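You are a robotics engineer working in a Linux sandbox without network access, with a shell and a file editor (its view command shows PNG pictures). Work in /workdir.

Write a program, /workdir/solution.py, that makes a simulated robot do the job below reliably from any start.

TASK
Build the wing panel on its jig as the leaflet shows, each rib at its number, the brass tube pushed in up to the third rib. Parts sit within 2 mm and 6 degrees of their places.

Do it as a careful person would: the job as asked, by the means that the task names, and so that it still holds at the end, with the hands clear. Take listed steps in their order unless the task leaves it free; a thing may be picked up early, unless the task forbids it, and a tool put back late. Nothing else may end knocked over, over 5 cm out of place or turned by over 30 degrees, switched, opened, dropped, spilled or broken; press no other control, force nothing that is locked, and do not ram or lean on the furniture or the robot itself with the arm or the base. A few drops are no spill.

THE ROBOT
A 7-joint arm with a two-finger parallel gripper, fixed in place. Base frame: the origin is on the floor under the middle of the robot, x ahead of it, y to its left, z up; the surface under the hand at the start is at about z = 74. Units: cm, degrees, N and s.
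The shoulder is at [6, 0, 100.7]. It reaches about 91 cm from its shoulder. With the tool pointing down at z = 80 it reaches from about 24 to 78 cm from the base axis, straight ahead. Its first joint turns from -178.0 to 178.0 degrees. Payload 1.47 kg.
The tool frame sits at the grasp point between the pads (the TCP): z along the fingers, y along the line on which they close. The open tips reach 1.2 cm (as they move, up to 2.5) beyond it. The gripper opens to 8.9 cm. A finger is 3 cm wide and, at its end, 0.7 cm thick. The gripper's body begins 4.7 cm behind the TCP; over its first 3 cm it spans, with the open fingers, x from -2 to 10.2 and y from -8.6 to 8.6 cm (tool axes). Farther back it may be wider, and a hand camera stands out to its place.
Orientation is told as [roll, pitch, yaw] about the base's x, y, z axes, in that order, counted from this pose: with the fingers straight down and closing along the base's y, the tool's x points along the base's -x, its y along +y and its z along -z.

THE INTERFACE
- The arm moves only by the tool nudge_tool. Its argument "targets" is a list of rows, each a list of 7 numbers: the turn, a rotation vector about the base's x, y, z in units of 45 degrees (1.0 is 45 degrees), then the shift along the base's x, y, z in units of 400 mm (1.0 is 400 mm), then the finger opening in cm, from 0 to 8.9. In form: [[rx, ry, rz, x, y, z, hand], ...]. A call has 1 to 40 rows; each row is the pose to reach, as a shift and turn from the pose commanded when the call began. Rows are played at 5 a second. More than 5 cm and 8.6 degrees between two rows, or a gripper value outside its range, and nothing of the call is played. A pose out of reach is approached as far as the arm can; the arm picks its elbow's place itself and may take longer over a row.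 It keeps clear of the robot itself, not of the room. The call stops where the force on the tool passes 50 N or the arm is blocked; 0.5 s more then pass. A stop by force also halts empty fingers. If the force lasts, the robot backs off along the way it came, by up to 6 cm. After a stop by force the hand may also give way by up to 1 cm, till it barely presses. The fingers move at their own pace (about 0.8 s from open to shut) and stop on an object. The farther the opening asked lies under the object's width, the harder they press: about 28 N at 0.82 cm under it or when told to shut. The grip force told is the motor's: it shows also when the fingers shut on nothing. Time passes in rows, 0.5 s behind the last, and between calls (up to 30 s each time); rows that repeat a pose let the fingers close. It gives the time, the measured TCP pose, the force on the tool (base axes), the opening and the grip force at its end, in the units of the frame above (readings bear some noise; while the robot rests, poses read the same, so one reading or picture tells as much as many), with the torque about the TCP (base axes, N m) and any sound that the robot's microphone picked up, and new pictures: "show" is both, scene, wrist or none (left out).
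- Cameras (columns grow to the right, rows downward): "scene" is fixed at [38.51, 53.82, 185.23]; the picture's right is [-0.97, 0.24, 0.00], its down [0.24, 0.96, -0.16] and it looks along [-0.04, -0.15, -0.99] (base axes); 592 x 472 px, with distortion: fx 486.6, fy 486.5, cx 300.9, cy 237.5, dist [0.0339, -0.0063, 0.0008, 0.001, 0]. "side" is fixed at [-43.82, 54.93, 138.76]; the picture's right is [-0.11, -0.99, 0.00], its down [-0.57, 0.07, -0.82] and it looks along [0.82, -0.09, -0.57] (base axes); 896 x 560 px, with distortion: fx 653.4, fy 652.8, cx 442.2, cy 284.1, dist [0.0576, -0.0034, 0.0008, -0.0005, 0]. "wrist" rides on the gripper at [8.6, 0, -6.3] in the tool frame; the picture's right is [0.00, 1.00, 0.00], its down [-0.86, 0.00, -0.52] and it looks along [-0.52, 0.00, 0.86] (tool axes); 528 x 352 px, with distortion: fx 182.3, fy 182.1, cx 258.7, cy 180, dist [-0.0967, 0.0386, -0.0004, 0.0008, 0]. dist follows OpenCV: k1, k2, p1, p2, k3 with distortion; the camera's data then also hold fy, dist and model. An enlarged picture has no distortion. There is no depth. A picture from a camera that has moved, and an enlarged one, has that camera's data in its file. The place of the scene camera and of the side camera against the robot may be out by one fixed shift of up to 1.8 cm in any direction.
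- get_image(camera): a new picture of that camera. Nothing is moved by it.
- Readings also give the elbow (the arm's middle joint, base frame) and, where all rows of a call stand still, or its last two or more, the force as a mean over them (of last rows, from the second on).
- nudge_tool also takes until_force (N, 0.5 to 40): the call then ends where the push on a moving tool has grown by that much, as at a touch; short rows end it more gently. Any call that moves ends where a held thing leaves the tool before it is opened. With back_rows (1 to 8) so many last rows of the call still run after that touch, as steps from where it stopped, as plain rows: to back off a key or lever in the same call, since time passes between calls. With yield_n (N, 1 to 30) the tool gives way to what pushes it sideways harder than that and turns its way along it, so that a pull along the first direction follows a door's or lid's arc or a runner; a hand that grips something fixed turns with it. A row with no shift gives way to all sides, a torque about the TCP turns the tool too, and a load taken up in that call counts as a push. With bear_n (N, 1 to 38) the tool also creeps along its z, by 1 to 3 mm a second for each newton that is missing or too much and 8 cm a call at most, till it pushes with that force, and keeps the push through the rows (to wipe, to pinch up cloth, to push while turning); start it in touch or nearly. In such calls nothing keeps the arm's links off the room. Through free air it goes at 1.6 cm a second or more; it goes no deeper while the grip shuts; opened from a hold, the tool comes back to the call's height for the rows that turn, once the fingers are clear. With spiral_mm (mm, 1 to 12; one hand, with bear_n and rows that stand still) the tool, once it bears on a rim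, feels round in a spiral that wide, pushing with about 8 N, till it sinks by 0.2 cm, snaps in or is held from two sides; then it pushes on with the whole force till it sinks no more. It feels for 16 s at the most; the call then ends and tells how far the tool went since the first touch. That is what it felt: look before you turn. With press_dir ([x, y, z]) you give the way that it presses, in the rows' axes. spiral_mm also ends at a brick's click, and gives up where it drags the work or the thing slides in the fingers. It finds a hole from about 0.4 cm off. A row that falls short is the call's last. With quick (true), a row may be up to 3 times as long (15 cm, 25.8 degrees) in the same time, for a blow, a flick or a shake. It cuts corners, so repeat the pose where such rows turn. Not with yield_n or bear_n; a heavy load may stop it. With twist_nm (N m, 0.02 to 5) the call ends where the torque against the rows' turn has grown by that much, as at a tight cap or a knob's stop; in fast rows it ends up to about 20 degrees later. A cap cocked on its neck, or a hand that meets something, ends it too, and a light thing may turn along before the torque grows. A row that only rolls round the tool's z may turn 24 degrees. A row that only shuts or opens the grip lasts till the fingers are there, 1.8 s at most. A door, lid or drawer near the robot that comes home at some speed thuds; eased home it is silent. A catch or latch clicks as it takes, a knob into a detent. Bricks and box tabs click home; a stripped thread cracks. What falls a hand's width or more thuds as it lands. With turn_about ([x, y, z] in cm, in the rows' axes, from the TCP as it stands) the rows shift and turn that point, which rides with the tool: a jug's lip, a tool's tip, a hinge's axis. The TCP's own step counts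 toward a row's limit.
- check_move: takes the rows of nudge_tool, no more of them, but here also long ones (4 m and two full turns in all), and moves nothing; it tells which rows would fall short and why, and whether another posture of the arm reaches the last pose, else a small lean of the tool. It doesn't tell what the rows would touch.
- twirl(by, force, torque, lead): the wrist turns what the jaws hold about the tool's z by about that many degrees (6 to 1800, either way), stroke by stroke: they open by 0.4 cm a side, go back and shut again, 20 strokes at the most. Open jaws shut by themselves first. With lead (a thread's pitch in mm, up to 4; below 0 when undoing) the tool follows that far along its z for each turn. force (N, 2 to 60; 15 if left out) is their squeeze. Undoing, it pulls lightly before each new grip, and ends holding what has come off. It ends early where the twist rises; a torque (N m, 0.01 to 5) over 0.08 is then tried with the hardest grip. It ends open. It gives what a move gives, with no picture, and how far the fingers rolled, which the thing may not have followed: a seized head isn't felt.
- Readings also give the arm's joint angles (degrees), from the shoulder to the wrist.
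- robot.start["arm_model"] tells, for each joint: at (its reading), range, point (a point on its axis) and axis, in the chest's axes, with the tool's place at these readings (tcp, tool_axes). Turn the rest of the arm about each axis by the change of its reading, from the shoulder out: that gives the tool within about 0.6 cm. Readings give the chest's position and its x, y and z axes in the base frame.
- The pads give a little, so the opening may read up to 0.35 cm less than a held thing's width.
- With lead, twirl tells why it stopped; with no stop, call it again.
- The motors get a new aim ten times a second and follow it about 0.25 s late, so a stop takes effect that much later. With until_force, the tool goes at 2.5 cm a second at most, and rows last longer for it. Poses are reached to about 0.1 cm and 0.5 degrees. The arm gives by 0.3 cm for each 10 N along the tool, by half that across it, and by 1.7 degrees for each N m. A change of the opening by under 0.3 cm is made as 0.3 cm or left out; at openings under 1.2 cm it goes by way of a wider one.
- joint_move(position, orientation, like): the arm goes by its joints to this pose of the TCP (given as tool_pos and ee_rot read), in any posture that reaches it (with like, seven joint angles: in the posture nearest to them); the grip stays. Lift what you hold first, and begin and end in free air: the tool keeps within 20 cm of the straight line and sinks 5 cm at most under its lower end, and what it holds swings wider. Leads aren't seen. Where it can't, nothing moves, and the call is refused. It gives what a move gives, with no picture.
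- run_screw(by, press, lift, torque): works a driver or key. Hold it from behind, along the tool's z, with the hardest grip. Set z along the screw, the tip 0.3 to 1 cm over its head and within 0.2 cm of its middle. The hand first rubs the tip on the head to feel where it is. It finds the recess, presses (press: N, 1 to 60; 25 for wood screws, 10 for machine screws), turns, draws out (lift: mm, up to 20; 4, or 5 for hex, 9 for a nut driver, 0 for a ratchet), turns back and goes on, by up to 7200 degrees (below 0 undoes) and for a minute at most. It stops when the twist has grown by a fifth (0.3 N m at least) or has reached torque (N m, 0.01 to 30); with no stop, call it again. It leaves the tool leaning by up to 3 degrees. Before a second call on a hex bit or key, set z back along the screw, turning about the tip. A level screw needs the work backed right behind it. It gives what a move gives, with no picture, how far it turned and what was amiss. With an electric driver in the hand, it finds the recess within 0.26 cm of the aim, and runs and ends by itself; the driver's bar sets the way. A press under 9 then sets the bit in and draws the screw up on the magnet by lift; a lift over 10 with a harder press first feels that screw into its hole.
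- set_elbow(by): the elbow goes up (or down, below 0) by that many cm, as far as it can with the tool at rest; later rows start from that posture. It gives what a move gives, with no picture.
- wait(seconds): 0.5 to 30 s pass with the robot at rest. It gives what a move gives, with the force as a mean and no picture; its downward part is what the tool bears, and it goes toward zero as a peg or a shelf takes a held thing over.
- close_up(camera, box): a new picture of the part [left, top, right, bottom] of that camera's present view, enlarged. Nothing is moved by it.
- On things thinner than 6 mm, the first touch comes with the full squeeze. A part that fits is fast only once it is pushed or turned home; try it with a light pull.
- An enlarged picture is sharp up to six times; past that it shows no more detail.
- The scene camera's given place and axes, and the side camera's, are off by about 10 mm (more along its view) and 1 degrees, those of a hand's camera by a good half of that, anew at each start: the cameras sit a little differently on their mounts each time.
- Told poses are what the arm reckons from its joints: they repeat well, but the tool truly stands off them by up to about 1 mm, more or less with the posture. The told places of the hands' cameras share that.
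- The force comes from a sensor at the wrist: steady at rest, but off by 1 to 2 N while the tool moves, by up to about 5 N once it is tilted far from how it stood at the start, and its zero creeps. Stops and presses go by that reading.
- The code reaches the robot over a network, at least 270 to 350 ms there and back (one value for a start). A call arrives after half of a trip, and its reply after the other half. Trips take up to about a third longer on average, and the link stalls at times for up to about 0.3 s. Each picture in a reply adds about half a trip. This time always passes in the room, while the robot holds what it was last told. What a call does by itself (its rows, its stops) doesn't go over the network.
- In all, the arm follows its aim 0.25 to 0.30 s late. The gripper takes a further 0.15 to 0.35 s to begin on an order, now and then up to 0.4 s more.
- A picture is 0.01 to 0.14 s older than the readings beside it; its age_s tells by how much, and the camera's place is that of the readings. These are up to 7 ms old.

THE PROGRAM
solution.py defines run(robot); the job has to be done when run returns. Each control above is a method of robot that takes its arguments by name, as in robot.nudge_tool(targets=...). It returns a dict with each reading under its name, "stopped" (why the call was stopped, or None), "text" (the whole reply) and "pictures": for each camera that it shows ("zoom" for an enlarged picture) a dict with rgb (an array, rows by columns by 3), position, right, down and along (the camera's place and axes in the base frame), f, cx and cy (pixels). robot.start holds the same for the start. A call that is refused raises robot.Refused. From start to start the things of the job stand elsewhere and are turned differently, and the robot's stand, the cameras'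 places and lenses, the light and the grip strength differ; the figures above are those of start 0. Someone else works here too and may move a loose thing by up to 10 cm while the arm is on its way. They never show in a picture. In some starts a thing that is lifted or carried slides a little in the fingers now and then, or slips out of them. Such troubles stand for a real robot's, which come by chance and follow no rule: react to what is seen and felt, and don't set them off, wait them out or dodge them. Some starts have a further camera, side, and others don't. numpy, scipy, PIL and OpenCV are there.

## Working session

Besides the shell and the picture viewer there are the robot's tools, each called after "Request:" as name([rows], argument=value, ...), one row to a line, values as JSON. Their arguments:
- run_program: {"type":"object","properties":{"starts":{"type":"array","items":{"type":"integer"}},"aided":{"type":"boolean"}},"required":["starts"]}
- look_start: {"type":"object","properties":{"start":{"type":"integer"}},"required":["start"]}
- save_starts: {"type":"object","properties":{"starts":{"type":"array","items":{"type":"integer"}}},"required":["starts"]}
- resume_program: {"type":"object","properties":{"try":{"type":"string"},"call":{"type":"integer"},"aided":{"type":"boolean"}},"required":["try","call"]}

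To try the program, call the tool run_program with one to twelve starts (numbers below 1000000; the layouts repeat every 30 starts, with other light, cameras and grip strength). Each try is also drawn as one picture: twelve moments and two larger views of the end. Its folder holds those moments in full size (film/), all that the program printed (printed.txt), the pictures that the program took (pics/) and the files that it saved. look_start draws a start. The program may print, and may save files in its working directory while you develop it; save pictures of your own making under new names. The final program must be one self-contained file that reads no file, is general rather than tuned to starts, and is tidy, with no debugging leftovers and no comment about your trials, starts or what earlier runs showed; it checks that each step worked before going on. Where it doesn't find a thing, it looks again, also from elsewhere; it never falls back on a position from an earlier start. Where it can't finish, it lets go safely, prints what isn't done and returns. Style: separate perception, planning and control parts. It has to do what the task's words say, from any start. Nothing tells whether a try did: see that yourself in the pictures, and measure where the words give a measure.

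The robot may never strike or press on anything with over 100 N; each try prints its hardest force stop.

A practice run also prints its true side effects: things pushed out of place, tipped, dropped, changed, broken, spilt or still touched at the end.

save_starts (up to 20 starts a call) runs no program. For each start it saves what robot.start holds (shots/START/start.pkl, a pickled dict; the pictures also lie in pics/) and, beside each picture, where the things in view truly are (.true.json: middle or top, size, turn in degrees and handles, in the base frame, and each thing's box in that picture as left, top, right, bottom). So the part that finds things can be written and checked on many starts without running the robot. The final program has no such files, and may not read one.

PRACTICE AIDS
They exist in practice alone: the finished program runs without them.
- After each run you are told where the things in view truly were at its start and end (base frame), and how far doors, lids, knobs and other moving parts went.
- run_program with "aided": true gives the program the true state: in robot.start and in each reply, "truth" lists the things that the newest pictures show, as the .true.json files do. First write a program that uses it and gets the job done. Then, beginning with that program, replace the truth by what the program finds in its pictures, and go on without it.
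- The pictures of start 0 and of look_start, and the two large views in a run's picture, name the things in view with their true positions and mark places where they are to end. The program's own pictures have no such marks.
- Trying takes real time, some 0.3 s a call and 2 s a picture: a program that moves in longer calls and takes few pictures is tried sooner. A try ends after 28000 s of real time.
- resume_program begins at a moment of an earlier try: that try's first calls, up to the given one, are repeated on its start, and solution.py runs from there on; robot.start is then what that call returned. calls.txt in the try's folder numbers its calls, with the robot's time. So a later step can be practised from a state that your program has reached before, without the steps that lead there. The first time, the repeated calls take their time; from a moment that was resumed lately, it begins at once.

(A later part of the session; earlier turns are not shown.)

```bash
cd /workdir && cat src/30_track.py src/35_find.py
```

```text
# ======================================================================================
# Perception: pictures and outline fitting
# ======================================================================================

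class View:
    """A picture, its lens, and its camera's pose in some frame."""

    def __init__(self, picture):
        self.image = np.asarray(picture["rgb"], np.float32)
        self.focal = np.array([picture["f"], picture.get("fy", picture["f"])])
        self.centre = np.array([picture["cx"], picture["cy"]])
        self.distortion = picture.get("dist")
        self.size = np.array(self.image.shape[1::-1])
        axes = Rotation.from_matrix(np.c_[picture["right"], picture["down"], picture["along"]]).as_matrix()
        self.told = pose(picture["position"], axes)     # in the base frame, as the robot tells it
        self.camera = self.told
        self.tool = None                                # the tool's pose, for the hand's camera
        self.screens = []                               # the gripper's bodies, seen from the camera

    def pixels(self, local):
        """Pixels of points given in the camera's frame."""
        flat = local[..., :2] / np.maximum(local[..., 2:], 0.1)
        if self.distortion is not None:
            k1, k2, p1, p2, k3 = self.distortion
            x, y = np.moveaxis(np.clip(flat, -4, 4), -1, 0)
            r2 = x * x + y * y
            gain = 1 + r2 * (k1 + r2 * (k2 + r2 * k3))
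            flat = np.stack([x * gain + 2 * p1 * x * y + p2 * (r2 + 2 * x * x),
                             y * gain + p1 * (r2 + 2 * y * y) + 2 * p2 * x * y], axis=-1)
        return flat * self.focal + self.centre

    def project(self, points):
        return self.pixels(carry(inverse(self.camera), points))

    def within(self, points, border=3):
        local = carry(inverse(self.camera), points)
        pixels = self.pixels(local)
        return (local[..., 2] > 1) & ((pixels > border) & (pixels < self.size - 1 - border)).all(axis=-1)

    def sees(self, points, bodies=()):
        """Which points are in the picture and hidden neither by the gripper nor by the bodies."""
        seen = self.within(points)
        eye = self.camera[:3, 3]
        lifted = points + 0.03 * unit(eye - points)
        for shape, frame in [*bodies, *((shape, self.camera @ frame) for shape, frame in self.screens)]:
            back = inverse(frame)
            seen[seen] = ~shape.hides(carry(back, lifted[seen]), carry(back, eye))
        return seen

    def colours(self, pixels):
        grid = np.asarray(pixels, np.float32)
        return cv2.remap(self.image, grid[..., 0], grid[..., 1], cv2.INTER_LINEAR, borderMode=cv2.BORDER_REPLICATE)


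class EdgeScan:
    """Colour steps found across a shape's visible edges, in one or more views. A small motion
    has seven numbers here: three shifts, three turns, and the pixels by which the contour seems
    grown, as it does against a darker or brighter ground."""
    STEP = 0.5          # pixels between samples
    FAINT = 2.5         # colour change per pixel that counts as half an edge

    def __init__(self, views, shape, frame, bodies, spread):
        self.views = views
        picked = [self._pick(view, shape, frame, bodies) for view in views]
        self.chosen, along, outward = zip(*picked)
        self.points = [shape.points[chosen] for chosen in self.chosen]
        self.pixels, along = self._project(frame), np.vstack(along)
        self.normals, self.count = along[:, ::-1] * (1, -1), len(along)
        slopes = [self.offsets(frame @ motion(step)) * 100 for step in np.eye(6) / 100]
        self.slopes = np.c_[np.transpose(slopes), np.sign((np.vstack(outward) * self.normals).sum(axis=1))]
        if self.count:
            wanted = 2.5 * np.percentile(np.linalg.norm(self.slopes[:, :6] * spread, axis=1), 97) + 4
            self._scan(along, int(min(wanted, 90) / self.STEP))

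    @staticmethod
    def _pick(view, shape, frame, bodies):
        """Visible edge points about three pixels apart, the edges' directions in the picture,
        and for points on the contour the way out of it."""
        contour, crease = shape.outline(carry(inverse(frame), view.camera[:3, 3]))
        chosen = np.flatnonzero(contour | crease)
        chosen = chosen[view.within(carry(frame, shape.points[chosen]))]
        points, pixels = shape.points[chosen], view.project(carry(frame, shape.points[chosen]))
        along = view.project(carry(frame, points + shape.strides[chosen] / 10)) - pixels
        outward = view.project(carry(frame, points + (shape.left + shape.right)[chosen] / 100)) - pixels
        keep = np.diff(np.floor(np.cumsum(np.minimum(np.linalg.norm(along, axis=1) * 10 / 3, 1))), prepend=0) > 0
        keep[keep] = view.sees(carry(frame, points[keep]), [*bodies, (shape, frame)])
        return chosen[keep], unit(along[keep]), (outward * contour[chosen, None])[keep]

    def _project(self, frame):
        return np.vstack([view.project(carry(frame, points)) for view, points in zip(self.views, self.points)])

    def _scan(self, along, half):
        self.across = np.arange(-half, half + 1) * self.STEP
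        line = self.pixels[:, None] + self.across[:, None] * self.normals[:, None]
        cuts = np.cumsum([len(points) for points in self.points])[:-1]
        colours = np.mean([np.vstack([view.colours(part) for view, part in zip(self.views, np.split(line + k * along[:, None], cuts))
                                      if len(part)]) for k in (-2, -1, 0, 1, 2)], axis=0)
        change = ndimage.gaussian_filter1d(colours, 0.8 / self.STEP, axis=1, order=1, mode="nearest") / self.STEP
        self.contrast = np.sqrt((change ** 2).mean(axis=2))
        around = ndimage.maximum_filter1d(self.contrast, 7, axis=1)
        self.peaks = (self.contrast / (around + 1e-6)) ** 4 * around ** 2 / (around ** 2 + self.FAINT ** 2)
        self.peaks[:, [0, -1]] = 0

    def offsets(self, frame):
        """How far the edge points move, across the edges, when the shape takes that pose."""
        return ((self._project(frame) - self.pixels) * self.normals).sum(axis=1)

    def emphasis(self, spread):
        """Weights that give a say to the few edges which alone show some way of moving."""
        rows = self.slopes * spread
        leverage = (rows @ np.linalg.inv(rows.T @ rows + 9 * np.eye(7)) * rows).sum(axis=1)
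        weights = 1 + np.minimum(leverage * self.count / 7, 8)
        return weights / weights.sum()

    def support(self, offsets, blurs):
        """For rows of offsets, how near each edge point comes to a colour step."""
        levels = np.rint(np.log2(np.clip(blurs, 0.5, 16))).astype(int)
        peaks = np.zeros_like(self.peaks)
        for level in np.unique(levels):
            peaks[levels == level] = 2 ** (max(level, 0) / 2) * ndimage.gaussian_filter1d(
                self.peaks[levels == level], 2.0 ** level / self.STEP, axis=1, mode="constant")
        peaks[:, [0, -1]] = 0
        columns = np.clip((offsets - self.across[0]) / self.STEP + 0.5, 0, len(self.across) - 1).astype(np.int32)
        return peaks[np.arange(self.count), columns]

    def marks(self, expected, width):
        """The colour step next to each expected offset, and a weight for it."""
        span = np.arange(-7, 8) + np.rint((expected[:, None] - self.across[0]) / self.STEP).astype(int)
        rows, span = np.arange(self.count)[:, None], np.clip(span, 1, len(self.across) - 2)
        before, at, after = (self.contrast[rows, span + k] for k in (-1, 0, 1))
        places = self.across[span] + self.STEP * np.clip((after - before) / (2 * (2 * at - before - after) + 1e-6), -0.5, 0.5)
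        weights = self.peaks[rows, span] * (at >= np.maximum(before, after))
        best = (weights * np.exp(-0.5 * ((places - expected[:, None]) / width) ** 2)).argmax(axis=1)
        return places[rows[:, 0], best], weights[rows[:, 0], best]


@dataclass
class Fit:
    pose: np.ndarray
    match: float = 0.0          # the share of the visible edges that the pictures bear out
    count: int = 0              # the number of visible edge points


def search_motions(scan, spread, weights, chains):
    """Motions of about the given spread, in units of it, that lay the edges on colour steps."""
    dice = np.random.default_rng(0)
    rows = (scan.slopes * spread).astype(np.float32)
    stiffness = (rows.T * weights) @ rows
    best = np.zeros((chains, 7))
    sweeps = np.geomspace(max(1.0, np.sqrt(np.trace(stiffness))), 0.3, 7)
    for stage, sweep in enumerate(sweeps):
        jump = np.linalg.cholesky(np.linalg.inv(np.eye(7) / 1.5 + stiffness / sweep ** 2)).T
        trials = best[:, None] + dice.normal(size=(chains, 250, 7)) @ jump * (spread > 0)
        trials[:, 0] = best
        support = scan.support(trials.astype(np.float32) @ rows.T, 0.25 * np.linalg.norm(rows @ jump.T, axis=1))
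        scores = support @ weights - 0.003 * (trials ** 2).sum(axis=2)
        best = trials[np.arange(chains), scores.argmax(axis=1)]
    return best


def polish_motion(scan, spread, weights, start, before):
    """The nearest best motion, in units of the spread, and its match."""
    rows, step = scan.slopes * spread, start
    for width in (1.2, 0.9, 0.7, 0.7):
        marks, strength = scan.marks(rows @ step, width)
        trust = weights * scan.count * strength / (1 + ((rows @ step - marks) / (0.7 * width)) ** 2) ** 2
        step = np.linalg.solve((rows.T * trust) @ rows + 3 * np.eye(7), (rows.T * trust) @ marks - 3 * before)
    return step, weights @ (strength * np.exp(-0.5 * ((rows @ step - marks) / 0.9) ** 2))


def fit_shape(views, shape, guess, spread, bodies=(), chains=8):
    """Fits a shape's edges to the views. `spread` is how far off the guess may be: three
    shifts and three turns in the shape's own axes, zero for what is known."""
    spread, fit = np.r_[spread, 0.5], Fit(guess)
    for share, tries in ((1.0, chains), (0.25, 2), (0.0, 0)):
        scan = EdgeScan(views, shape, fit.pose, bodies, share * spread[:6])
        if scan.count < 3:
            return Fit(guess)
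        weights = scan.emphasis(spread)
        before = np.divide(np.r_[step_of(inverse(guess) @ fit.pose), 0], spread, out=np.zeros(7), where=spread > 0)
        starts = [np.zeros(7), *(share * search_motions(scan, share * spread, weights, tries) if tries else ())]
        step, match = max((polish_motion(scan, spread, weights, start, before) for start in starts),
                          key=lambda pair: pair[1] - 0.003 * ((before + pair[0]) ** 2).sum())
        fit = Fit(fit.pose @ motion((step * spread)[:6]), match, scan.count)
    return fit


def fit_widening(views, shape, guess, spread, bodies):
    """Fits near the guess, and farther from it if that leaves many edges unexplained."""
    near = fit_shape(views, shape, guess, spread, bodies)
    far = fit_shape(views, shape, guess, 3 * np.array(spread), bodies, chains=30) if near.match < 0.7 else near
    return far if far.match > near.match + 0.04 else near


def with_edges(shape, chosen):
    """A copy of the shape of which only the chosen edge points are looked for."""
    fewer = copy.copy(shape)
    fewer.seam = shape.seam | ~chosen
    return fewer


def as_seen(views, shape, frame):
    """A copy of the shape with only those edge points that the views show, each just where they show it."""
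    scan = EdgeScan(views, shape, frame, (), np.zeros(6))
    if scan.count < 3:
        return shape
    marks, strength = scan.marks(np.zeros(scan.count), 2.0)
    chosen, slopes = np.concatenate(scan.chosen), scan.slopes[:, :3]
    seen = with_edges(shape, np.isin(np.arange(len(shape.points)), chosen[strength > 0.3]))
    seen.points, seen.prisms = shape.points.copy(), []
    seen.points[chosen] += slopes * (marks / (slopes ** 2).sum(axis=1))[:, None]
    return seen


def fit_apart(views, shape, guess, spread, bodies=()):
    """Fits a small shape to each view by itself, as the views' places disagree a little, and
    crosses the lines of sight."""
    fits = [fit_shape([view], shape, guess, spread, bodies) for view in views]
    rays = [unit(fit.pose[:3, 3] - view.camera[:3, 3]) for fit, view in zip(fits, views)]
    shares = np.array([fit.match * fit.count for fit in fits]) + 1e-6
    weights = [share * (np.eye(3) - 0.9 * np.outer(ray, ray)) for share, ray in zip(shares, rays)]
    place = np.linalg.solve(sum(weights), sum(weight @ fit.pose[:3, 3] for weight, fit in zip(weights, fits)))
    axes = Rotation.from_matrix([fit.pose[:3, :3] for fit in fits]).mean(shares).as_matrix()
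    count = sum(fit.count for fit in fits)
    return Fit(pose(place, axes), shares.sum() / max(count, 1), count)


# ======================================================================================
# Perception: finding things
# ======================================================================================

def plane_grid(x0, x1, y0, y1, z, cell):
    x, y = np.meshgrid(np.arange(x0, x1, cell), np.arange(y0, y1, cell))
    return np.dstack([x, y, np.full_like(x, z)])


def is_green(colours):
    red, green, blue = np.moveaxis(colours, -1, 0)
    return (green - red > 0.1 * (green + red + 10)) & (green > 0.95 * blue)


def find_board(views):
    """The board's rough pose in the base frame, from the green of its mat."""
    grid = plane_grid(-70.0, 130.0, -130.0, 130.0, MAT_HEIGHT, 1.0)
    evidence = sum(view.within(grid) * (2.0 * is_green(view.colours(view.project(grid))) - 1) for view in views)
    patch = plane_grid(-55.0, 56.0, -55.0, 56.0, 0.0, 1.0)
    best_score, best = -np.inf, None
    for yaw in range(-180, 180, 3):
        x, y, _ = np.moveaxis(carry(turn("z", -yaw), patch), -1, 0)
        mat = (np.abs(x) < 45) & (np.abs(y) < 17) & ~((np.abs(x) < 19.5) & (y > -3.5))
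        template = np.where(mat, 1.0, -0.7 * ((np.abs(x) < 49) & (np.abs(y) < 21)))
        scores = cv2.filter2D(evidence.astype(np.float32), -1, template.astype(np.float32), borderType=cv2.BORDER_CONSTANT)
        scores[grid @ turn("z", yaw)[:3, 1] < 20] = -np.inf      # the noses point to the robot's side
        cell = np.unravel_index(scores.argmax(), scores.shape)
        if scores[cell] > best_score:
            best_score, best = scores[cell], shift(*grid[cell]) @ turn("z", yaw)
    return best


def find_jig(view, guess):
    """Fits the jig to one picture, from a guess that may be some centimetres off."""
    plate = Shape(JIG.prisms[:1], 0.5)
    fits = [fit_shape([view], plate, guess @ shift(x, y), (1.2, 1.2, 1.0, 1, 1, 2))
            for x, y in ((0, 0), (2.5, 0), (-2.5, 0), (0, 2.5), (0, -2.5))]
    fits = [fit_shape([view], JIG, fit.pose, (0.2, 0.2, 0.2, 0.5, 0.5, 0.5)) for fit in fits]
    return max(fits, key=lambda fit: fit.match)


def calibrate(sightings, mount, level):
    """The camera's true pose on the tool and the board's correction, from pairs of a view and
    the jig's pose in it. `level` is the correction of the board's height, found by touch."""
    scans = [EdgeScan([view], JIG, jig, (), np.zeros(6)) for view, jig in sightings]
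    marks = [scan.marks(np.zeros(scan.count), 0.7) for scan in scans]

    def unpack(values):
        return mount @ motion(values[:6]), motion(np.r_[values[6:8], level, 0, 0, values[8]])

    def misfit(values):
        camera, board = unpack(values)
        return np.concatenate([weights * (scan.offsets(view.camera @ inverse(view.tool @ camera) @ board) - found)
                               for (view, _), scan, (found, weights) in zip(sightings, scans, marks)])

    rough = least_squares(misfit, np.zeros(9))
    return unpack(least_squares(misfit, rough.x, loss="cauchy", f_scale=0.7).x)


def name_ribs(sightings, ribs):
    """Tells by their outlines which rib stands where. `sightings` maps a stand to its views."""
    found = {}
    for x, views in sightings.items():
        fits = [fit_shape(views, rib.shape, shift(x, STAND_LINE, STAND_FLOOR), (0.08, 0.6, 0.05, 0.3, 0.3, 0.3), FURNITURE)
                for rib in ribs]
        fit, rib = max(zip(fits, ribs), key=lambda pair: pair[0].match)
        if fit.match > max(0.55, found[rib].match if rib in found else 0):
            found[rib] = fit
    return {rib: fit.pose for rib, fit in found.items()}


def scan_rack(view):
    """The rods on the rack, as pairs of kind and rough pose."""
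    grid = plane_grid(-10.0, 10.0, -16.4, -4.6, RACK_TOP + 0.4, 0.05)
    colours = np.median(view.colours(view.project(grid)), axis=1)
    labels, count = ndimage.label(ndimage.binary_opening(~is_green(colours), np.ones(7)))
    rods = []
    for label in range(1, count + 1):
        red, _, blue = np.median(colours[labels == label], axis=0)
        kind, side = ("spar", 0.6) if red > 1.3 * blue and red > 90 else ("stringer", 0.5)
        rods.append((kind, shift(0, grid[labels == label, 0, 1].mean(), RACK_TOP + side / 2)))
    return rods


@dataclass
class Blob:
    place: np.ndarray
    heading: float      # of its long side
    length: float
    area: float
    blue: float         # the share of it that is blue


def foreign_blobs(view, bodies, region):
    """Patches of the region (x0, x1, y0, y1) that look neither like the ground nor like a known body."""
    cell = 0.15
    grid = plane_grid(*region, 0.0, cell)
    ground = grid[..., 2] = ground_height(grid[..., 0], grid[..., 1])
    seen = view.sees(grid.reshape(-1, 3), bodies).reshape(ground.shape)
    seen &= ndimage.maximum_filter(ground, 3) == ndimage.minimum_filter(ground, 3)
    seen = ndimage.binary_erosion(seen)
    colours = cv2.GaussianBlur(view.colours(view.project(grid)), (0, 0), 0.7)
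    logs = np.log(colours + 12)
    foreign = seen & (ground == 0) & ~is_green(colours) & (colours.max(axis=2) > 35)
    for level in (TABLE_Z, JIG_TOP):
        here = seen & (ground == level)
        if here.any():
            change = logs - np.median(logs[here], axis=0)
            foreign |= here & ((np.ptp(change, axis=2) > 0.22) | (change.mean(axis=2) < -0.55))
    foreign = ndimage.binary_opening(foreign, np.ones((2, 2)))
    labels, count = ndimage.label(ndimage.binary_dilation(foreign, iterations=4))
    blobs = []
    for label in range(1, count + 1):
        inside = foreign & (labels == label)
        if inside.sum() * cell ** 2 > 0.6:
            (x, y), sides, angle = cv2.minAreaRect(grid[inside][:, :2].astype(np.float32))
            foot = np.array([x, y, np.median(ground[inside])])
            ray = view.camera[:3, 3] - foot
            blobs.append(Blob(foot + 0.7 * ray / ray[2], angle + 90 * (sides[1] > sides[0]), max(sides), inside.sum() * cell ** 2,
                              np.mean(colours[inside][:, 2] > 1.4 * colours[inside][:, 0] + 5)))
    return blobs


def may_be(blob, part):
    length = np.ptp(part.shape.corners, axis=0).max()
    return (blob.blue > 0.15) == (part.kind == "servo") and length / 4 < blob.length < length + 3 and blob.area > 1.2


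def slope_maps(view, blur):
    """For eight directions, how near each pixel lies to a colour step across that direction."""
    smooth = cv2.GaussianBlur(view.image, (0, 0), 1.0)
    across, down = (cv2.Sobel(smooth, cv2.CV_32F, *order, scale=1 / 8) for order in ((1, 0), (0, 1)))
    maps = []
    for angle in np.arange(8) * np.pi / 8:
        power = ((np.cos(angle) * across + np.sin(angle) * down) ** 2).mean(axis=2)
        whole = (across ** 2 + down ** 2).mean(axis=2)
        edge = (power / (whole + EdgeScan.FAINT ** 2)) ** 3
        maps.append(cv2.GaussianBlur(edge.astype(np.float32), (0, 0), blur))
    return np.array(maps)


def best_pose(views, shape, guesses, bodies, reach):
    """The best fit near any of the guesses, each of which may be off sideways by `reach`."""
    maps = [slope_maps(view, 2.5) for view in views]
    offsets = plane_grid(-reach, reach + 0.01, -reach, reach + 0.01, 0.0, reach / 9).reshape(-1, 1, 3)
    ranked = []
    for guess in guesses:
        scores = np.zeros(len(offsets))
        for view, slopes in zip(views, maps):
            eye = carry(inverse(guess), view.camera[:3, 3])
            chosen = np.flatnonzero(np.any(shape.outline(eye), axis=0))
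            chosen = chosen[::1 + len(chosen) // 160]
            points = shape.points[chosen]
            chosen = chosen[~shape.hides(points + 0.03 * unit(eye - points), eye)]
            points = carry(guess, shape.points[chosen])
            along = view.project(points + shape.strides[chosen] @ guess[:3, :3].T) - view.project(points)
            sector = np.rint(np.arctan2(-along[:, 0], along[:, 1]) * 8 / np.pi).astype(int) % 8
            u, v = np.moveaxis(np.clip(np.rint(view.project(points + offsets)), 0, view.size - 1).astype(int), -1, 0)
            scores += slopes[sector, v, u].mean(axis=1)
        ranked.append((scores.max(), shift(*offsets[scores.argmax(), 0]) @ guess))
    ranked.sort(key=lambda pair: -pair[0])
    lever = np.linalg.norm(shape.most - shape.least) / 2
    spread = (0.2, 0.2, 0.2) + (min(7, 25 / lever),) * 3
    fits = [fit_apart(views, shape, guess, spread, bodies) for _, guess in ranked[:10]]
    best = max(fits, key=lambda fit: (fit.match - 0.3) * np.sqrt(fit.count))
    return fit_apart(views, shape, best.pose, np.multiply(spread, 0.5), bodies)


def resting_poses(part, blob, leaning):
    """The ways in which a part can lie at a blob: flat on the ground, or else leaning."""
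    rolls = {"servo": (0, 90, -90, 180), "mount": (0, 90, 180), "rib": (0,)}.get(part.kind, (0,))
    rests = [turn("x", roll) for roll in rolls]
    if part.kind == "servo":
        rests += [turn("y", 72), turn("y", -72)] * leaning
        yaws = np.arange(0, 360, 12)
    elif part.kind == "mount":
        yaws = np.arange(0, 180, 10)
    else:
        yaws = blob.heading + np.arange(-6, 7, 2)
    leans = [turn(axis, angle) for axis in "xy" for angle in (-35, -18, 18, 35)] if leaning else [np.eye(4)]
    ground = ground_height(*blob.place[:2]).item()
    poses = []
    for rest, yaw, lean in itertools.product(rests, yaws, leans):
        axes = turn("z", yaw) @ lean @ rest
        height = -carry(axes, part.shape.points)[:, 2].min()
        floors = {ground_height(blob.place[0] + dx, blob.place[1] + dy).item()
                  for dx, dy in ((2, 2), (2, -2), (-2, 2), (-2, -2))} if leaning else {ground}
        poses += [shift(*blob.place[:2], floor + height) @ axes for floor in floors]
    return poses


class Eye:
    """Takes the hand camera's pictures and places them in the board's frame."""

    def __init__(self, robot, arm):
        self.robot, self.arm = robot, arm
        self.lens = View(robot.start["pictures"]["wrist"])
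        self.told_mount = inverse(arm.home) @ self.lens.told
        self.mount = self.told_mount

    def place(self, view):
        view.tool = inverse(self.arm.board) @ view.told @ inverse(self.told_mount)
        view.camera = view.tool @ self.mount
        view.screens = finger_bodies(inverse(self.mount), self.arm.width + 0.2) + [(PALM, inverse(self.mount))]
        return view

    def wide(self):
        return self.place(View(self.robot.get_image(camera="wrist")["pictures"]["wrist"]))

    def close(self, points, margin=0.8):
        """An enlarged picture of the points."""
        self.lens.camera = self.arm.tool @ self.mount
        points = np.atleast_2d(points)
        points = np.vstack([points + margin * side * axis for axis in np.eye(3) for side in (-1, 1)])
        pixels = self.lens.project(points[self.lens.within(points, 0)])
        if not len(pixels):
            return self.wide()
        middle = (pixels.min(axis=0) + pixels.max(axis=0)) / 2
        half = self.lens.size / 2 * np.clip((np.ptp(pixels, axis=0) / self.lens.size).max(), 1 / 6, 1)
        middle = np.clip(middle, half, self.lens.size - half)
        box = [int(round(value)) for value in (*(middle - half), *(middle + half))]
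        return self.place(View(self.robot.close_up(camera="wrist", box=box)["pictures"]["zoom"]))
```

```bash
cd /workdir && cat src/50_plan.py
```

```text
# ======================================================================================
# Planning
# ======================================================================================

UP = np.array([0.0, 0.0, 1.0])
SAFE_HEIGHT = 6.6       # what travels stays over this
SAG = 0.06              # how far a carried part may come to hang down, for each cm from the fingers
TUBE_STUB = 1.3         # the tube is let go this far short of W3, and then pushed
TURNING_LEAN = 62       # a quarter turn begins at this lean, so that the camera ends clear of the mat
TURNING_DROP = 0.3
PARKING = [(33, -10), (39, -10), (28, -10), (33, 13), (-32, 13)]


def hand(heading, lean=0.0):
    """The tool pointing down with its camera toward `heading`; a lean swings the tips that way."""
    return turn("z", heading) @ turn("x", 180) @ turn("y", lean)


def split_heading(tool):
    """A tool's heading, and the least tilt that takes the upright tool to it."""
    tilt = Rotation.align_vectors([tool[:3, 2]], [-UP])[0]
    return bearing(tilt.inv().apply(tool[:3, 0])), tilt.as_rotvec(degrees=True)


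def lowest(bodies):
    return min(carry(frame, shape.corners if shape in (PALM, CAMERA_BODY) else shape.points)[:, 2].min()
               for shape, frame in bodies)


def raised(tool, height):
    return shift(z=height) @ tool


def drawn_back(tool, distance):
    """The pose moved as nearly upward as the plane of the pads allows."""
    return shift(*distance * unit(UP - tool[2, 1] * tool[:3, 1])) @ tool


@dataclass
class Grasp:
    grip: np.ndarray        # the tool's pose in the part's frame
    width: float
    cost: float = 0.0


@dataclass
class Move:
    part: Part
    grasp: Grasp
    opening: float          # of the fingers on their way to the part
    target: np.ndarray      # where the part is let go
    seating: bool


def pinch(tips, axes, width, cost=0.0):
    return Grasp(shift(*tips) @ axes @ shift(z=-finger_reach(width)), width, cost)


def squared(hold, planned):
    """A part's pose in the tool's frame once the pads have pressed it flat between them, as planned."""
    normal = hold[:3, :3] @ planned[1, :3]
    result = pose(hold[:3, 3], Rotation.align_vectors([(0, 1, 0)], [normal])[0].as_matrix() @ hold[:3, :3])
    result[1, 3] = planned[1, 3]
    return result


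def corner_rise(lean):
    """How far the middle of a leaning finger tip lies over its lower corner."""
    return 1.55 * abs(np.sin(np.radians(lean)))


def seating_grasps(part):
    """The grasps with which a part can be put in its place."""
    if part.kind == "rib":
        return [pinch((0, y, z + corner_rise(lean)), hand(90, lean), RIB_THICKNESS, lean / 20 + abs(y - 2.7) / 4 + z)
                for lean in range(0, 45, 5) for y in (2.7, 3.4, 2.2, 4.5, 0.8) for z in (0.3, 0.9)]
    if part.kind == "tube":
        return [pinch((-6.2, 0, -0.5), hand(180), 0.6)]
    if part.kind == "mount":
        return [pinch((x, 0, z), hand(heading, lean), 2.0, abs(x) + z + abs(lean) / 20)
                for heading in (180, 0) for x in (0, 0.35, -0.35) for z in (-0.3, -0.1, 0.1) for lean in (0, 12, -12)]
    if part.kind == "servo":
        return [pinch((x, 0, 0.25), hand(heading), 1.2, abs(x)) for heading in (180, 0) for x in (0, 0.35, -0.35)]
    side = part.shape.most[1] * 2
    return [pinch((x, 0, -side / 2 - depth), hand(heading), side, abs(x) / 12 + (heading == 0) * 0.1 - depth)
            for heading in (180, 0) for x in RIB_PITCH * np.array([0, 1, -1]) for depth in (0.55, 0.2, -0.1)]


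def nearest_roll(frame):
    """The quarter turn about its long axis at which a small part lies."""
    return max((0, 90, -90, 180), key=lambda roll: (frame @ turn("x", -roll))[2, 2])


def laid(part, axes, x=0.0, y=0.0):
    """The pose of a part that rests on the mat, turned as `axes`."""
    return shift(x, y, -carry(axes, part.shape.points)[:, 2].min()) @ axes


def handling_grasps(part):
    """Further grasps, good for taking a part to where it can be gripped anew."""
    if part.kind == "rib":
        return [pinch((0, y, z + corner_rise(lean)), hand(heading, lean), RIB_THICKNESS, abs(lean) / 20 + abs(y - 1) / 4 + z)
                for heading in (90, -90) for lean in (0, 15, 30, -15) for y in (1, -1, 2.7, 4.5) for z in (0.5, 1.0, 1.5)]
    if part.kind in SMALL:
        axes = turn("x", nearest_roll(part.pose))
        corners = carry(axes, part.shape.corners)
        length, width, _ = np.ptp(corners, axis=0)
        contact = carry(axes, (0, 0, 0.1 if part.kind == "servo" else 0.4))
        depths = corners[:, 2].min() + np.array([0.2, 0.45, 0.7])
        sides = [pinch((x * length, 0, z + corner_rise(lean) / 2), hand(heading, lean), width, abs(x) + abs(lean) / 30 + z)
                 for heading in (0, 180) for x in (0, 0.25, -0.25, 0.5, -0.5) for z in depths for lean in (0, 25, -25, 50)]
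        ends = [pinch((0, contact[1] + y, z), hand(heading, lean), length, abs(y) / 2 + abs(lean) / 30 + z)
                for heading in (90, -90) for y in (0, 0.8, -0.8) for z in depths for lean in (0, 20, -20) if z < contact[2] - 0.1]
        grasps = ends + sides if abs(axes[2, 2]) < 0.5 else sides + ends
        return [Grasp(inverse(axes) @ grasp.grip, grasp.width, grasp.cost + (rank >= len(ends) and axes[2, 2] ** 2 < 0.5))
                for rank, grasp in enumerate(grasps)]
    side, half = part.shape.most[1] * 2, part.shape.most[0]
    return [pinch((share * half, 0, -side / 2 - depth), hand(heading), side, abs(share) * 3 - depth)
            for heading in (180, 0) for share in np.linspace(-0.5, 0.5, 9) for depth in (0.3, -0.1)]


def turning_axes(frame):
    """How a small part is to lie so that a quarter turn from the +x side rights it."""
    roll = nearest_roll(frame)
    return turn("z", -90 if roll == -90 else 90) @ turn("x", roll)


def turning_grasp(part):
    """A grasp by the two ends, as deep as the mat allows before and after the quarter turn."""
    axes = turning_axes(part.pose)
    corners = carry(axes, part.shape.corners)
    x, _, z = corners.min(axis=0) + 0.14
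    tips = (x - TURNING_DROP + corner_rise(90 - TURNING_LEAN), 0, z + corner_rise(TURNING_LEAN))
    grasp = pinch(tips, hand(180, TURNING_LEAN), np.ptp(corners[:, 1]))
    return Grasp(inverse(axes) @ grasp.grip, grasp.width)


def rests(part, frame):
    """Places where a part can be laid down to be gripped anew."""
    if part.kind == "rib":
        return [shift(x, STAND_LINE, STAND_FLOOR) for x in sorted(STANDS, key=lambda x: abs(x - 20))]
    if part.kind == "tube":
        return [shift(*CRADLE) @ turn("z", yaw) for yaw in (0, 180)]
    if part.kind in RODS:
        return [shift(0, y, RACK_TOP + part.shape.most[2]) @ turn("z", yaw)
                for y in (-12.2, -9.1, -15.3, -5.9) for yaw in (0, 180)]
    turns = [turn("z", yaw) for yaw in (0, 180)] if nearest_roll(frame) == 0 else [turning_axes(frame)]
    return [laid(part, axes, x, y) for x, y in PARKING for axes in turns]


def nearest_twin(part, frame):
    """Of the poses that look alike for this part, the one most like its seat's. A rod is taken
    to lie level across its width."""
    if part.kind in ("rib", "servo"):
        return frame
    if part.kind != "mount":
        across = unit(np.cross(UP, frame[:3, 0]))
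        frame = pose(frame[:3, 3], np.c_[frame[:3, 0], across, np.cross(frame[:3, 0], across)])
    return frame if frame[0, 0] > 0 else frame @ turn("z", 180)


def landmarks(part, frame):
    """A part's middle and its two ends."""
    middle = (part.shape.least + part.shape.most) / 2
    half = (part.shape.most - part.shape.least) / 2
    return carry(frame, middle + np.outer((-1, 0, 1), half * (half == half.max())))


def displacement(part, frame, other):
    return np.linalg.norm(landmarks(part, frame) - landmarks(part, other), axis=1).max()


def seat_errors(part):
    """The largest shifts of a part's landmarks from its seat, along the three axes."""
    return np.abs(landmarks(part, part.pose) - landmarks(part, part.seat)).max(axis=0)


def is_threaded(part):
    """Whether the part is the tube and runs through the holes of W1 and W2."""
    return part.kind == "tube" and part.pose is not None and (seat_errors(part) < (4.2, 0.4, 0.4)).all()


def is_seated(part):
    if part.pose is None:
        return False
    if part.kind == "tube":
        return is_threaded(part) and part.pose[0, 3] > part.seat[0, 3] - 0.12
    lengthwise = 0.15 if part.kind in RODS and part.name != "lower spar" else 0.25
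    return (seat_errors(part) < (lengthwise, 0.25, 0.2)).all() and gap(part.pose, part.seat)[1] < 5


class Planner:
    """Chooses views, grasps and ways, from the arm's build and from what stands on the table."""

    def __init__(self, model, parts):
        points, axes = np.array(model["point"]), np.array(model["axis"])
        self.span = np.linalg.norm(points[3] - points[1]) + np.linalg.norm(points[5] - points[3])
        offset = np.array(model["tcp"]) - points[5]
        self.hand_length = abs(offset @ axes[6])
        self.wrist_offset = np.linalg.norm(np.cross(offset, axes[6]))
        self.shoulder = None        # known once the board is
        self.parts = parts

    def twist(self, tool):
        """The tool's heading against the direction in which the arm points."""
        return wrap(split_heading(tool)[0] - bearing(tool[:3, 3] - self.shoulder))

    def reaches(self, tool):
        flange = carry(tool, (0, 0, -self.hand_length))
        inward = self.shoulder - flange
        wrist = flange + self.wrist_offset * unit(inward - (inward @ tool[:3, 2]) * tool[:3, 2])
        stretch = np.linalg.norm(wrist - self.shoulder)
        return tool[2, 2] < -0.4 and 20 < stretch < self.span - 1.3 and abs(self.twist(tool)) < 160

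    def aloft(self, tool, opening, load=None):
        """The pose raised, if need be, to where the hand and its load pass over everything."""
        low = lowest(gripper_bodies(tool, opening))
        if load:
            low = min(low, lowest([(load[0], tool @ load[1])]) - SAG * lever_arms(load[0]).max())
        return raised(tool, max(0.0, SAFE_HEIGHT - low))

    def way(self, start, twist, goal, opening, load=None):
        """Poses from `start`, where the wrist has the given twist, over everything to above the goal."""
        ends = [self.aloft(tool, opening, load) for tool in (start, goal)]
        twists = (twist, self.twist(goal))
        headings = [bearing(tool[:3, 3] - self.shoulder) + angle for tool, angle in zip(ends, twists)]
        headings = [near + wrap(split_heading(tool)[0] - near) for tool, near in zip(ends, headings)]
        tilts = [split_heading(tool)[1] for tool in ends]
        swing = max(abs(headings[1] - headings[0]), np.linalg.norm(tilts[1] - tilts[0]))
        count = 2 + int(max(gap(*ends)[0] / 8, swing / 15))
        for bow in (0, -4, 4, -8, -14):
            poses = []
            for share in np.linspace(0, 1, count):
                place = ends[0][:3, 3] * (1 - share) + ends[1][:3, 3] * share + (0, bow * np.sin(np.pi * share), 0)
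                tilt = motion(np.r_[0, 0, 0, tilts[0] * (1 - share) + tilts[1] * share])
                tool = shift(*place) @ tilt @ hand(headings[0] * (1 - share) + headings[1] * share)
                poses.append(self.aloft(tool, opening, load))
            bodies = [body for tool in poses[1:-1] for body in gripper_bodies(tool, opening)]
            bodies += [(load[0], tool @ load[1]) for tool in poses[1:-1] if load]
            if clearance(bodies, [(KEEP_OUT, np.eye(4))]) > 0.3:
                break
        return poses

    def viewpoint(self, mount, target, headings, distance, leans=(0,)):
        """A free pose from which the camera looks at the target, for the first heading that has one."""
        for heading, lean, extra in itertools.product(headings, (*leans, 15, 30, 42), (0, 4)):
            axes = hand(heading, lean)
            tool = self.aloft(shift(*(target - carry(axes @ mount, (0, 0, distance + extra)))) @ axes, 8.9)
            if self.reaches(tool) and clearance(gripper_bodies(tool, 4), [(KEEP_OUT, np.eye(4))]) > 0.5:
                return tool
        return None

    def room(self, part, tool, opening):
        """The gap that the gripper keeps to everything but the part, on its way to the pose."""
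        others, least = surroundings(self.parts, part), 0.5
        for distance in (0, 0.7, 1.5, 3):
            if least > 0:
                least = clearance(gripper_bodies(drawn_back(tool, distance), opening), others, least)
        return least

    def widest_opening(self, part, tool, width, spare):
        """The opening that leaves most room on both sides of the fingers, and that room."""
        room, opening = max((min(extra / 2, self.room(part, tool, width + extra)), width + extra) for extra in spare)
        return opening, room

    def unplaced(self, without):
        return [part for part in self.parts if part is not without and part.pose is not None and not part.done]

    def is_pinned(self, part):
        """Whether another loose part lies over this one."""
        others = [(other.shape, other.pose) for other in self.unplaced(part)]
        return clearance([(part.shape, raised(part.pose, height)) for height in np.arange(0.5, 3, 0.4)], others) < 0.03

    def vacant(self, part, targets, ignored=None):
        """Those of the targets that leave room for the fingers beside the other loose parts."""
        others = [(other.shape, other.pose) for other in self.unplaced(part) if other is not ignored]
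        return [target for target in targets if clearance([(part.shape, target)], others, 2.5) > 2.2]

    def transfers(self, part, grasps, targets, least, seating=False):
        """Yields the moves that leave the fingers at least that much room at both ends."""
        if self.is_pinned(part):
            return
        for grasp in sorted(grasps, key=lambda grasp: grasp.cost):
            tool = part.pose @ grasp.grip
            if not (self.reaches(tool) and self.reaches(raised(tool, 6)) and self.room(part, tool, grasp.width) > least):
                continue
            opening, room = self.widest_opening(part, tool, grasp.width, (1.3, 0.9, 0.6, 0.4))
            for target in targets if room > least else ():
                tool = target @ grasp.grip
                if self.reaches(tool) and self.reaches(raised(tool, 6)) and self.room(part, tool, grasp.width + 0.5) > least / 2:
                    yield Move(part, grasp, opening, target, seating)
                    break

    def clearings(self, part):
        """Yields moves that take rods on the rack away from over or beside a part."""
        def leeway(rod, frame):
            return clearance([(rod.shape, frame)], [(part.shape, part.pose)], 2.2)

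        for rod in self.unplaced(part):
            if rod.kind in RODS and leeway(rod, rod.pose) < 1.8:
                lines = sorted([rod.pose[1, 3], *np.arange(-15.8, -5.2, 0.7)], key=lambda y: abs(y - rod.pose[1, 3]))
                spots = [shift(x, y, RACK_TOP + rod.shape.most[2]) for y in lines for x in (-4.2, 4.2)]
                spots = [spot for spot in self.vacant(rod, spots, part) if leeway(rod, spot) > leeway(rod, rod.pose) + 0.4]
                spots.sort(key=lambda spot: -round(leeway(rod, spot), 1))
                yield from self.transfers(rod, seating_grasps(rod), spots, 0.1)

    def rightings(self, part, least):
        """Yields moves that give a small part a quarter turn toward upright, if it lies ready for that."""
        axes = turning_axes(part.pose)
        if nearest_roll(part.pose) != 0 and gap(pose(axes=part.pose[:3, :3]), axes)[1] < 25:
            spots = [laid(part, turn("y", -90) @ axes, x, y) for x, y in PARKING]
            targets = [raised(spot, TURNING_DROP) for spot in self.vacant(part, spots)]
            yield from self.transfers(part, [turning_grasp(part)], targets, least)

    def moves(self, part):
        """Yields the moves that bring a part nearer to its seat, the best first."""
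        seat = shift(x=-TUBE_STUB) @ part.seat if part.kind == "tube" else part.seat
        for least in (0.22, 0.07):
            yield from self.transfers(part, seating_grasps(part), [seat], least, seating=True)
            if part.kind in SMALL:
                yield from self.rightings(part, 0.05)
            yield from self.clearings(part)
            elsewhere = [rest for rest in self.vacant(part, rests(part, part.pose)) if displacement(part, rest, part.pose) > 1]
            yield from self.transfers(part, handling_grasps(part), elsewhere, least)

    def way_out(self, part, frame, hold, width):
        """A place where a held part, now at that pose, can be laid down, or None."""
        for rest in self.vacant(part, rests(part, frame)):
            tool = rest @ inverse(hold)
            if self.reaches(tool) and self.room(part, tool, width + 0.5) > 0:
                return rest
        return None
```

```bash
cd /workdir && cat src/60_control.py src/70_scout.py
```

```text
# ======================================================================================
# Control
# ======================================================================================

class Arm:
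    """Moves the tool through poses given in the board's frame."""

    def __init__(self, robot):
        self.robot = robot
        self.board = np.eye(4)                  # the board's pose in the base frame
        self._read(robot.start)
        self.home = pose(self._measured[:3, 3], Rotation.from_matrix(
            np.transpose(np.dot(robot.start["arm_model"]["tool_axes"], robot.start["chest axes"]))).as_matrix())
        self._aim = self.home
        self.opening = self.width

    def _read(self, reply):
        axes = Rotation.from_euler("xyz", reply["ee_rot"], degrees=True).as_matrix() @ np.diag([-1.0, 1.0, -1.0])
        self._measured = pose(reply["tool_pos"], axes)
        self._force = np.array(reply.get("mean force", reply["wrist_force"]), float)
        self.width = reply["grip_width"]
        self.wrist_angle = reply["joint angles"][-1]

    @property
    def tool(self):
        return inverse(self.board) @ self._measured

    @property
    def aim(self):
        return inverse(self.board) @ self._aim

    @property
    def force(self):
        return self._force @ self.board[:3, :3]

    def _rows(self, goals):
        spins = Rotation.from_matrix([goal[:3, :3] @ self._aim[:3, :3].T for goal in goals]).as_rotvec(degrees=True)
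        return [[float(value) for value in (*spin / 45, *(goal[:3, 3] - self._aim[:3, 3]) / 40, self.opening)]
                for spin, goal in zip(spins, goals)]

    def _play(self, goals, **options):
        """Plays one row for each pose. Tells whether they ran to their end."""
        try:
            reply = self.robot.nudge_tool(targets=self._rows(goals), **options)
        except self.robot.Refused as refusal:
            raise Trouble(f"the robot refused a move: {refusal}") from None
        self._read(reply)
        short = any(key.startswith("out of reach") for key in reply)
        if short or reply["stopped"] or "stopped" in reply["text"]:
            self._aim = self._measured
            if "left the tool" in reply["text"]:
                raise Slip("it slipped out of the fingers")
            if short:
                raise Trouble("the arm does not reach there")
            return False
        self._aim = goals[-1]
        return True

    def can_follow(self, poses):
        chosen = np.unique(np.linspace(0, len(poses) - 1, 40).round().astype(int))
        try:
            reply = self.robot.check_move(targets=self._rows([self.board @ poses[k] for k in chosen]))
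        except self.robot.Refused:
            return False
        return "would fall short" not in reply["text"]

    def follow(self, poses, stride=4.0, guard=None, rest=1):
        """Goes through the poses in rows of `stride` cm. With a guard it stops at a touch of that
        force and returns False."""
        goals, last = [], self._aim
        for goal in poses:
            goal = self.board @ goal
            distance, angle = gap(last, goal)
            count = int(np.ceil(max(distance / stride, angle / min(8.0, 4 * stride), 0.01)))
            goals += [blend(last, goal, (k + 1) / count) for k in range(count)]
            last = goal
        goals += [last] * rest
        while goals:
            count = next((k for k, goal in enumerate(goals[:40]) if gap(self._aim, goal)[1] > 165), 40)
            if not self._play(goals[:count], **({"until_force": guard} if guard else {})):
                if guard:
                    return False
                raise Trouble("the arm was stopped on its way")
            goals = goals[count:]
        return True

    def settle(self, goal, stride=2.0):
        """Goes to a pose in free air, and takes out what is left of the error."""
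        self.follow([goal], stride)
        for _ in range(2):
            distance, angle = gap(self.tool, goal)
            if distance < 0.07 and angle < 0.2:
                break
            self._aim = self._measured
            self.follow([goal], stride)

    def set_fingers(self, opening):
        self.opening = float(np.clip(opening, 0, 8.9))
        self._play([self._aim] * 3)
        for _ in range(3):
            before = self.width
            if abs(self.width - self.opening) < 0.1:
                break
            self._play([self._aim] * 2)
            if abs(self.width - before) < 0.06:
                break


class Pilot:
    """Takes the hand, and what it holds, from place to place."""

    def __init__(self, robot, parts):
        model = robot.start["arm_model"]
        self.arm = Arm(robot)
        self.eye = Eye(robot, self.arm)
        self.planner = Planner(model, parts)
        self._shoulder = np.array(robot.start["chest position"]) + model["point"][1]
        self.held = None        # the part in the fingers
        self.hold = None        # its pose in the tool's frame

    def set_board(self, board):
        self.arm.board = board
        self.planner.shoulder = carry(inverse(board), self._shoulder)

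    def _way(self, goal):
        arm = self.arm
        twist = wrap(self.planner.twist(arm.aim) + arm.wrist_angle) - arm.wrist_angle
        return self.planner.way(arm.aim, twist, goal, min(arm.width, 2.0), self.held and (self.held.shape, self.hold))

    def travel(self, goal):
        """Goes up, across and down to above the goal, or to the goal if that is high enough."""
        poses = self._way(goal)
        if poses[0][2, 3] > self.arm.aim[2, 3] + 0.3:
            self.arm.follow(poses[:1], 1.5, rest=0)
        self.arm.follow(poses, 3.0 if self.held else 4.5)

    def can_do(self, move):
        """Asks the robot whether the arm gets through the whole of a move."""
        grip = move.grasp.grip
        there, goal = move.part.pose @ grip, move.target @ grip
        onward = self.planner.way(there, self.planner.twist(there), goal, move.grasp.width, (move.part.shape, inverse(grip)))
        return self.arm.can_follow([*self._way(there), there, *onward, goal])

    def look_from(self, target, headings, distance, leans=(0,)):
        """Brings the camera to look at the target. Tells whether that could be done."""
        tool = self.planner.viewpoint(self.eye.mount, np.array(target, float), headings, distance, leans)
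        if tool is None:
            return False
        try:
            self.travel(tool)
        except Trouble:
            return False
        return True

    def jig_offset(self):
        """The jig's pose as the arm's readings have it from here."""
        view = self.eye.wide()
        bodies = [(part.shape, part.pose) for part in self.planner.parts if part.pose is not None]
        if self.held:
            bodies.append((self.held.shape, view.tool @ self.hold))
        fit = fit_shape([view], JIG, np.eye(4), (0.08, 0.08, 0.03, 0.04, 0.04, 0.15), bodies)
        return fit.pose if fit.match > 0.4 else np.eye(4)

    def near_views(self, part, frame):
        """Enlarged pictures of a part at or under the fingers."""
        points = carry(frame, part.shape.points[::5])
        if part.kind in SMALL:
            return [self.eye.close(points)]
        ahead = carry(inverse(self.arm.tool), points)[:, 0]
        groups = [points[ahead > 1.5], points[ahead < (0 if part.kind == "rib" else 1.5)]]
        return [self.eye.close(group, 0.5) for group in groups if len(group)]


# ======================================================================================
# Looking about
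# ======================================================================================

GOOD_MATCH = 0.45
SEARCH_SPOTS = [((24, 0), 90), ((43, 0), 90), ((0, 2), 90), ((-22, 0), 90), ((-38, 0), 135),
                ((22, -6), 180), ((44, 0), 10), ((2, 2), 180), ((-24, 0), 180)]


class Scout:
    """Finds the jig and the parts, and measures the parts where they sit."""

    def __init__(self, robot, pilot, parts):
        self.robot, self.pilot, self.parts = robot, pilot, parts
        self.arm, self.eye = pilot.arm, pilot.eye

    def of_kind(self, *kinds):
        return [part for part in self.parts if part.kind in kinds]

    # ---------------------------------------------------------------- the jig

    def sight_jig(self):
        """Brings the camera over the jig and corrects the board's pose by what it sees."""
        views = [View(picture) for picture in self.robot.start["pictures"].values()]
        for distance in (30, 38, 34):
            self.pilot.set_board(find_board(views))
            self.pilot.look_from((0, 4, JIG_TOP), (90,), distance)
            view = self.eye.wide()
            fit = find_jig(view, np.eye(4))
            if fit.match > GOOD_MATCH:
                self.pilot.set_board(self.arm.board @ shift(*fit.pose[:3, 3]) @ turn("z", bearing(fit.pose[:3, 0])))
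                return
            view.camera = view.told
            views = [view, View(self.robot.get_image(camera="scene")["pictures"]["scene"])]
        raise Trouble("the jig was not found")

    def calibrate(self):
        """Finds the board's exact pose and how the camera sits on the hand."""
        arm = self.arm
        arm.set_fingers(0)
        sightings = []
        for x, heading, lean in ((0, 180, 0), (6, 135, 0), (0, 90, 15), (-6, 45, 0), (0, 0, 0), (0, 90, 0)):
            if self.pilot.look_from((x, 6.5, JIG_TOP), (heading,), 21, (lean,)):
                view = self.eye.wide()
                fit = find_jig(view, np.eye(4))
                if fit.match > GOOD_MATCH:
                    sightings.append((view, fit.pose))
        if len(sightings) < 4:
            raise Trouble("the jig was not seen clearly enough")
        above = shift(0, 7, JIG_TOP + finger_reach(0) + 2) @ hand(90)
        self.pilot.travel(above)
        arm.follow([above], 0.5, guard=4)
        if arm.follow([raised(above, -4)], 0.12, guard=3):
            raise Trouble("the jig's top was not felt")
        level = arm.tool[2, 3] - finger_reach(0) - JIG_TOP
        self.eye.mount, correction = calibrate(sightings, self.eye.mount, level)
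        self.pilot.set_board(arm.board @ correction)

    # ---------------------------------------------------------------- the parts, where they are kept

    def survey_ribs(self, headings=(180, 160)):
        sightings = {}
        for stands in np.reshape(STANDS, (-1, 2)):
            if self.pilot.look_from((stands.mean(), 6, 1.8), headings, 19, (-10, 0)):
                view = self.eye.close([(x, y, z) for x in stands for y in (-3, 15) for z in (0.6, 3)], 0.5)
                sightings.update({x: [view] for x in stands})
        for rib, frame in name_ribs(sightings, self.of_kind("rib")).items():
            if not rib.done:
                rib.pose = frame

    def survey_rods(self):
        self.pilot.look_from((0, -11, RACK_TOP), (90,), 21, (20,))
        wide = self.eye.wide()
        ends = [self.eye.close([(x * side, y, 1.5) for x in (11, 19.5) for y in (-16, -5)], 0.5) for side in (-1, 1)]
        for kind, guess in reversed(scan_rack(wide)):
            part = next((part for part in self.of_kind(kind) if part.pose is None), None)
            if part:
                fit = fit_shape(ends, part.shape, guess, (0.4, 0.15, 0.04, 0, 0.1, 0.7), FURNITURE)
                if fit.match > 0.35:
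                    part.pose = fit.pose

    def survey_tube(self):
        tube, = self.of_kind("tube")
        self.pilot.look_from(CRADLE, (90, 45), 17)
        view = self.eye.close(CRADLE + tube.shape.corners, 1.5)
        fit = fit_shape([view], tube.shape, shift(*CRADLE), (0.6, 0.1, 0.04, 0, 0.2, 0.5), FURNITURE)
        if fit.match > GOOD_MATCH:
            tube.pose = fit.pose

    def survey(self):
        self.survey_rods()
        self.survey_tube()
        self.survey_ribs()
        self.search(self.of_kind(*SMALL), SEARCH_SPOTS[:2])

    # ---------------------------------------------------------------- the parts, anywhere

    def examine(self, blob, part):
        """Looks at a blob from two sides, and gives the part its pose if that is what lies there."""
        views = []
        for headings in ((90, 135, 45, 180), (180, 0, 215)):
            if self.pilot.look_from(blob.place, headings, 17):
                views.append(self.eye.close(blob.place, max(3.6, blob.length / 2 + 1)))
        for leaning in (False, True) if views else ():
            fit = best_pose(views, part.shape, resting_poses(part, blob, leaning), surroundings(self.parts, part), 1.8)
            if fit.match > 0.52:
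                part.pose = nearest_twin(part, fit.pose)
                return

    def search(self, parts, spots):
        """Looks for the parts from over one spot after another."""
        for (x, y), heading in spots:
            missing = [part for part in parts if part.pose is None]
            if not missing or not self.pilot.look_from((x, y, 0), (heading,), 32, (20,)):
                continue
            region = (x - 16, x + 16, -18.5, 21)
            view = self.eye.close([(x, y, 0) for x in region[:2] for y in region[2:]])
            blobs = sorted(foreign_blobs(view, surroundings(self.parts), region), key=lambda blob: -blob.area)
            for part in missing:
                for blob in [blob for blob in blobs if may_be(blob, part)][:3]:
                    if part.pose is None:
                        self.examine(blob, part)

    def find(self, part):
        spots = SEARCH_SPOTS
        if part.trace is not None:
            x = float(np.clip(part.trace[0], -38, 43))
            spots = [((x, 0), 90 if x > -25 else 135), ((x, 0), 180), *sorted(spots, key=lambda spot: abs(spot[0][0] - x))]
        self.search([part], spots)
        if part.pose is None:
            raise Trouble("it was not found")

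    # ---------------------------------------------------------------- the parts on the jig

    def inspect(self, parts):
        """Measures parts against the jig, each from two directions, and notes whether they are seated."""
        points = np.vstack([carry(part.seat, part.shape.points) for part in parts])
        low, high = points[:, 0].min(), points[:, 0].max()
        stations = np.linspace(low + 4.5, high - 4.5, 2 + (len(parts) > 1)) if high - low > 15 else [(low + high) / 2]
        sides = [(135, -15), (45, -15)] if any(part.kind in ("rib", *SMALL) for part in parts) else [(90, -15)]
        sides += [(90, 45)] if any(part.kind in ("tube", *RODS) for part in parts) else []
        views = []
        for k, x in enumerate(stations):
            near = points[np.abs(points[:, 0] - x) < 7.5]
            for heading, lean in sides[::-1 if k % 2 else 1]:
                if self.pilot.look_from((near.min(axis=0) + near.max(axis=0)) / 2, (heading, 90), 19, (lean, 0)):
                    view = self.eye.close(near)
                    view.camera = inverse(self.pilot.jig_offset()) @ view.camera
                    views.append(view)
        for part in parts:
            spread = np.r_[0.2, 0.2, 0.2, np.minimum(3, 12 / lever_arms(part.shape))]
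            spread[3] *= part.kind in (*SMALL, "rib")
            if part.kind == "tube":
                spread *= (2, 0.15, 0.15, 0, 0.1, 0.1)
            fit = fit_widening(views, part.shape, part.seat, spread, surroundings(self.parts, part))
            part.pose, part.trace = fit.pose if fit.match > 0.4 else None, part.seat[:3, 3]
            part.done = is_seated(part)
```

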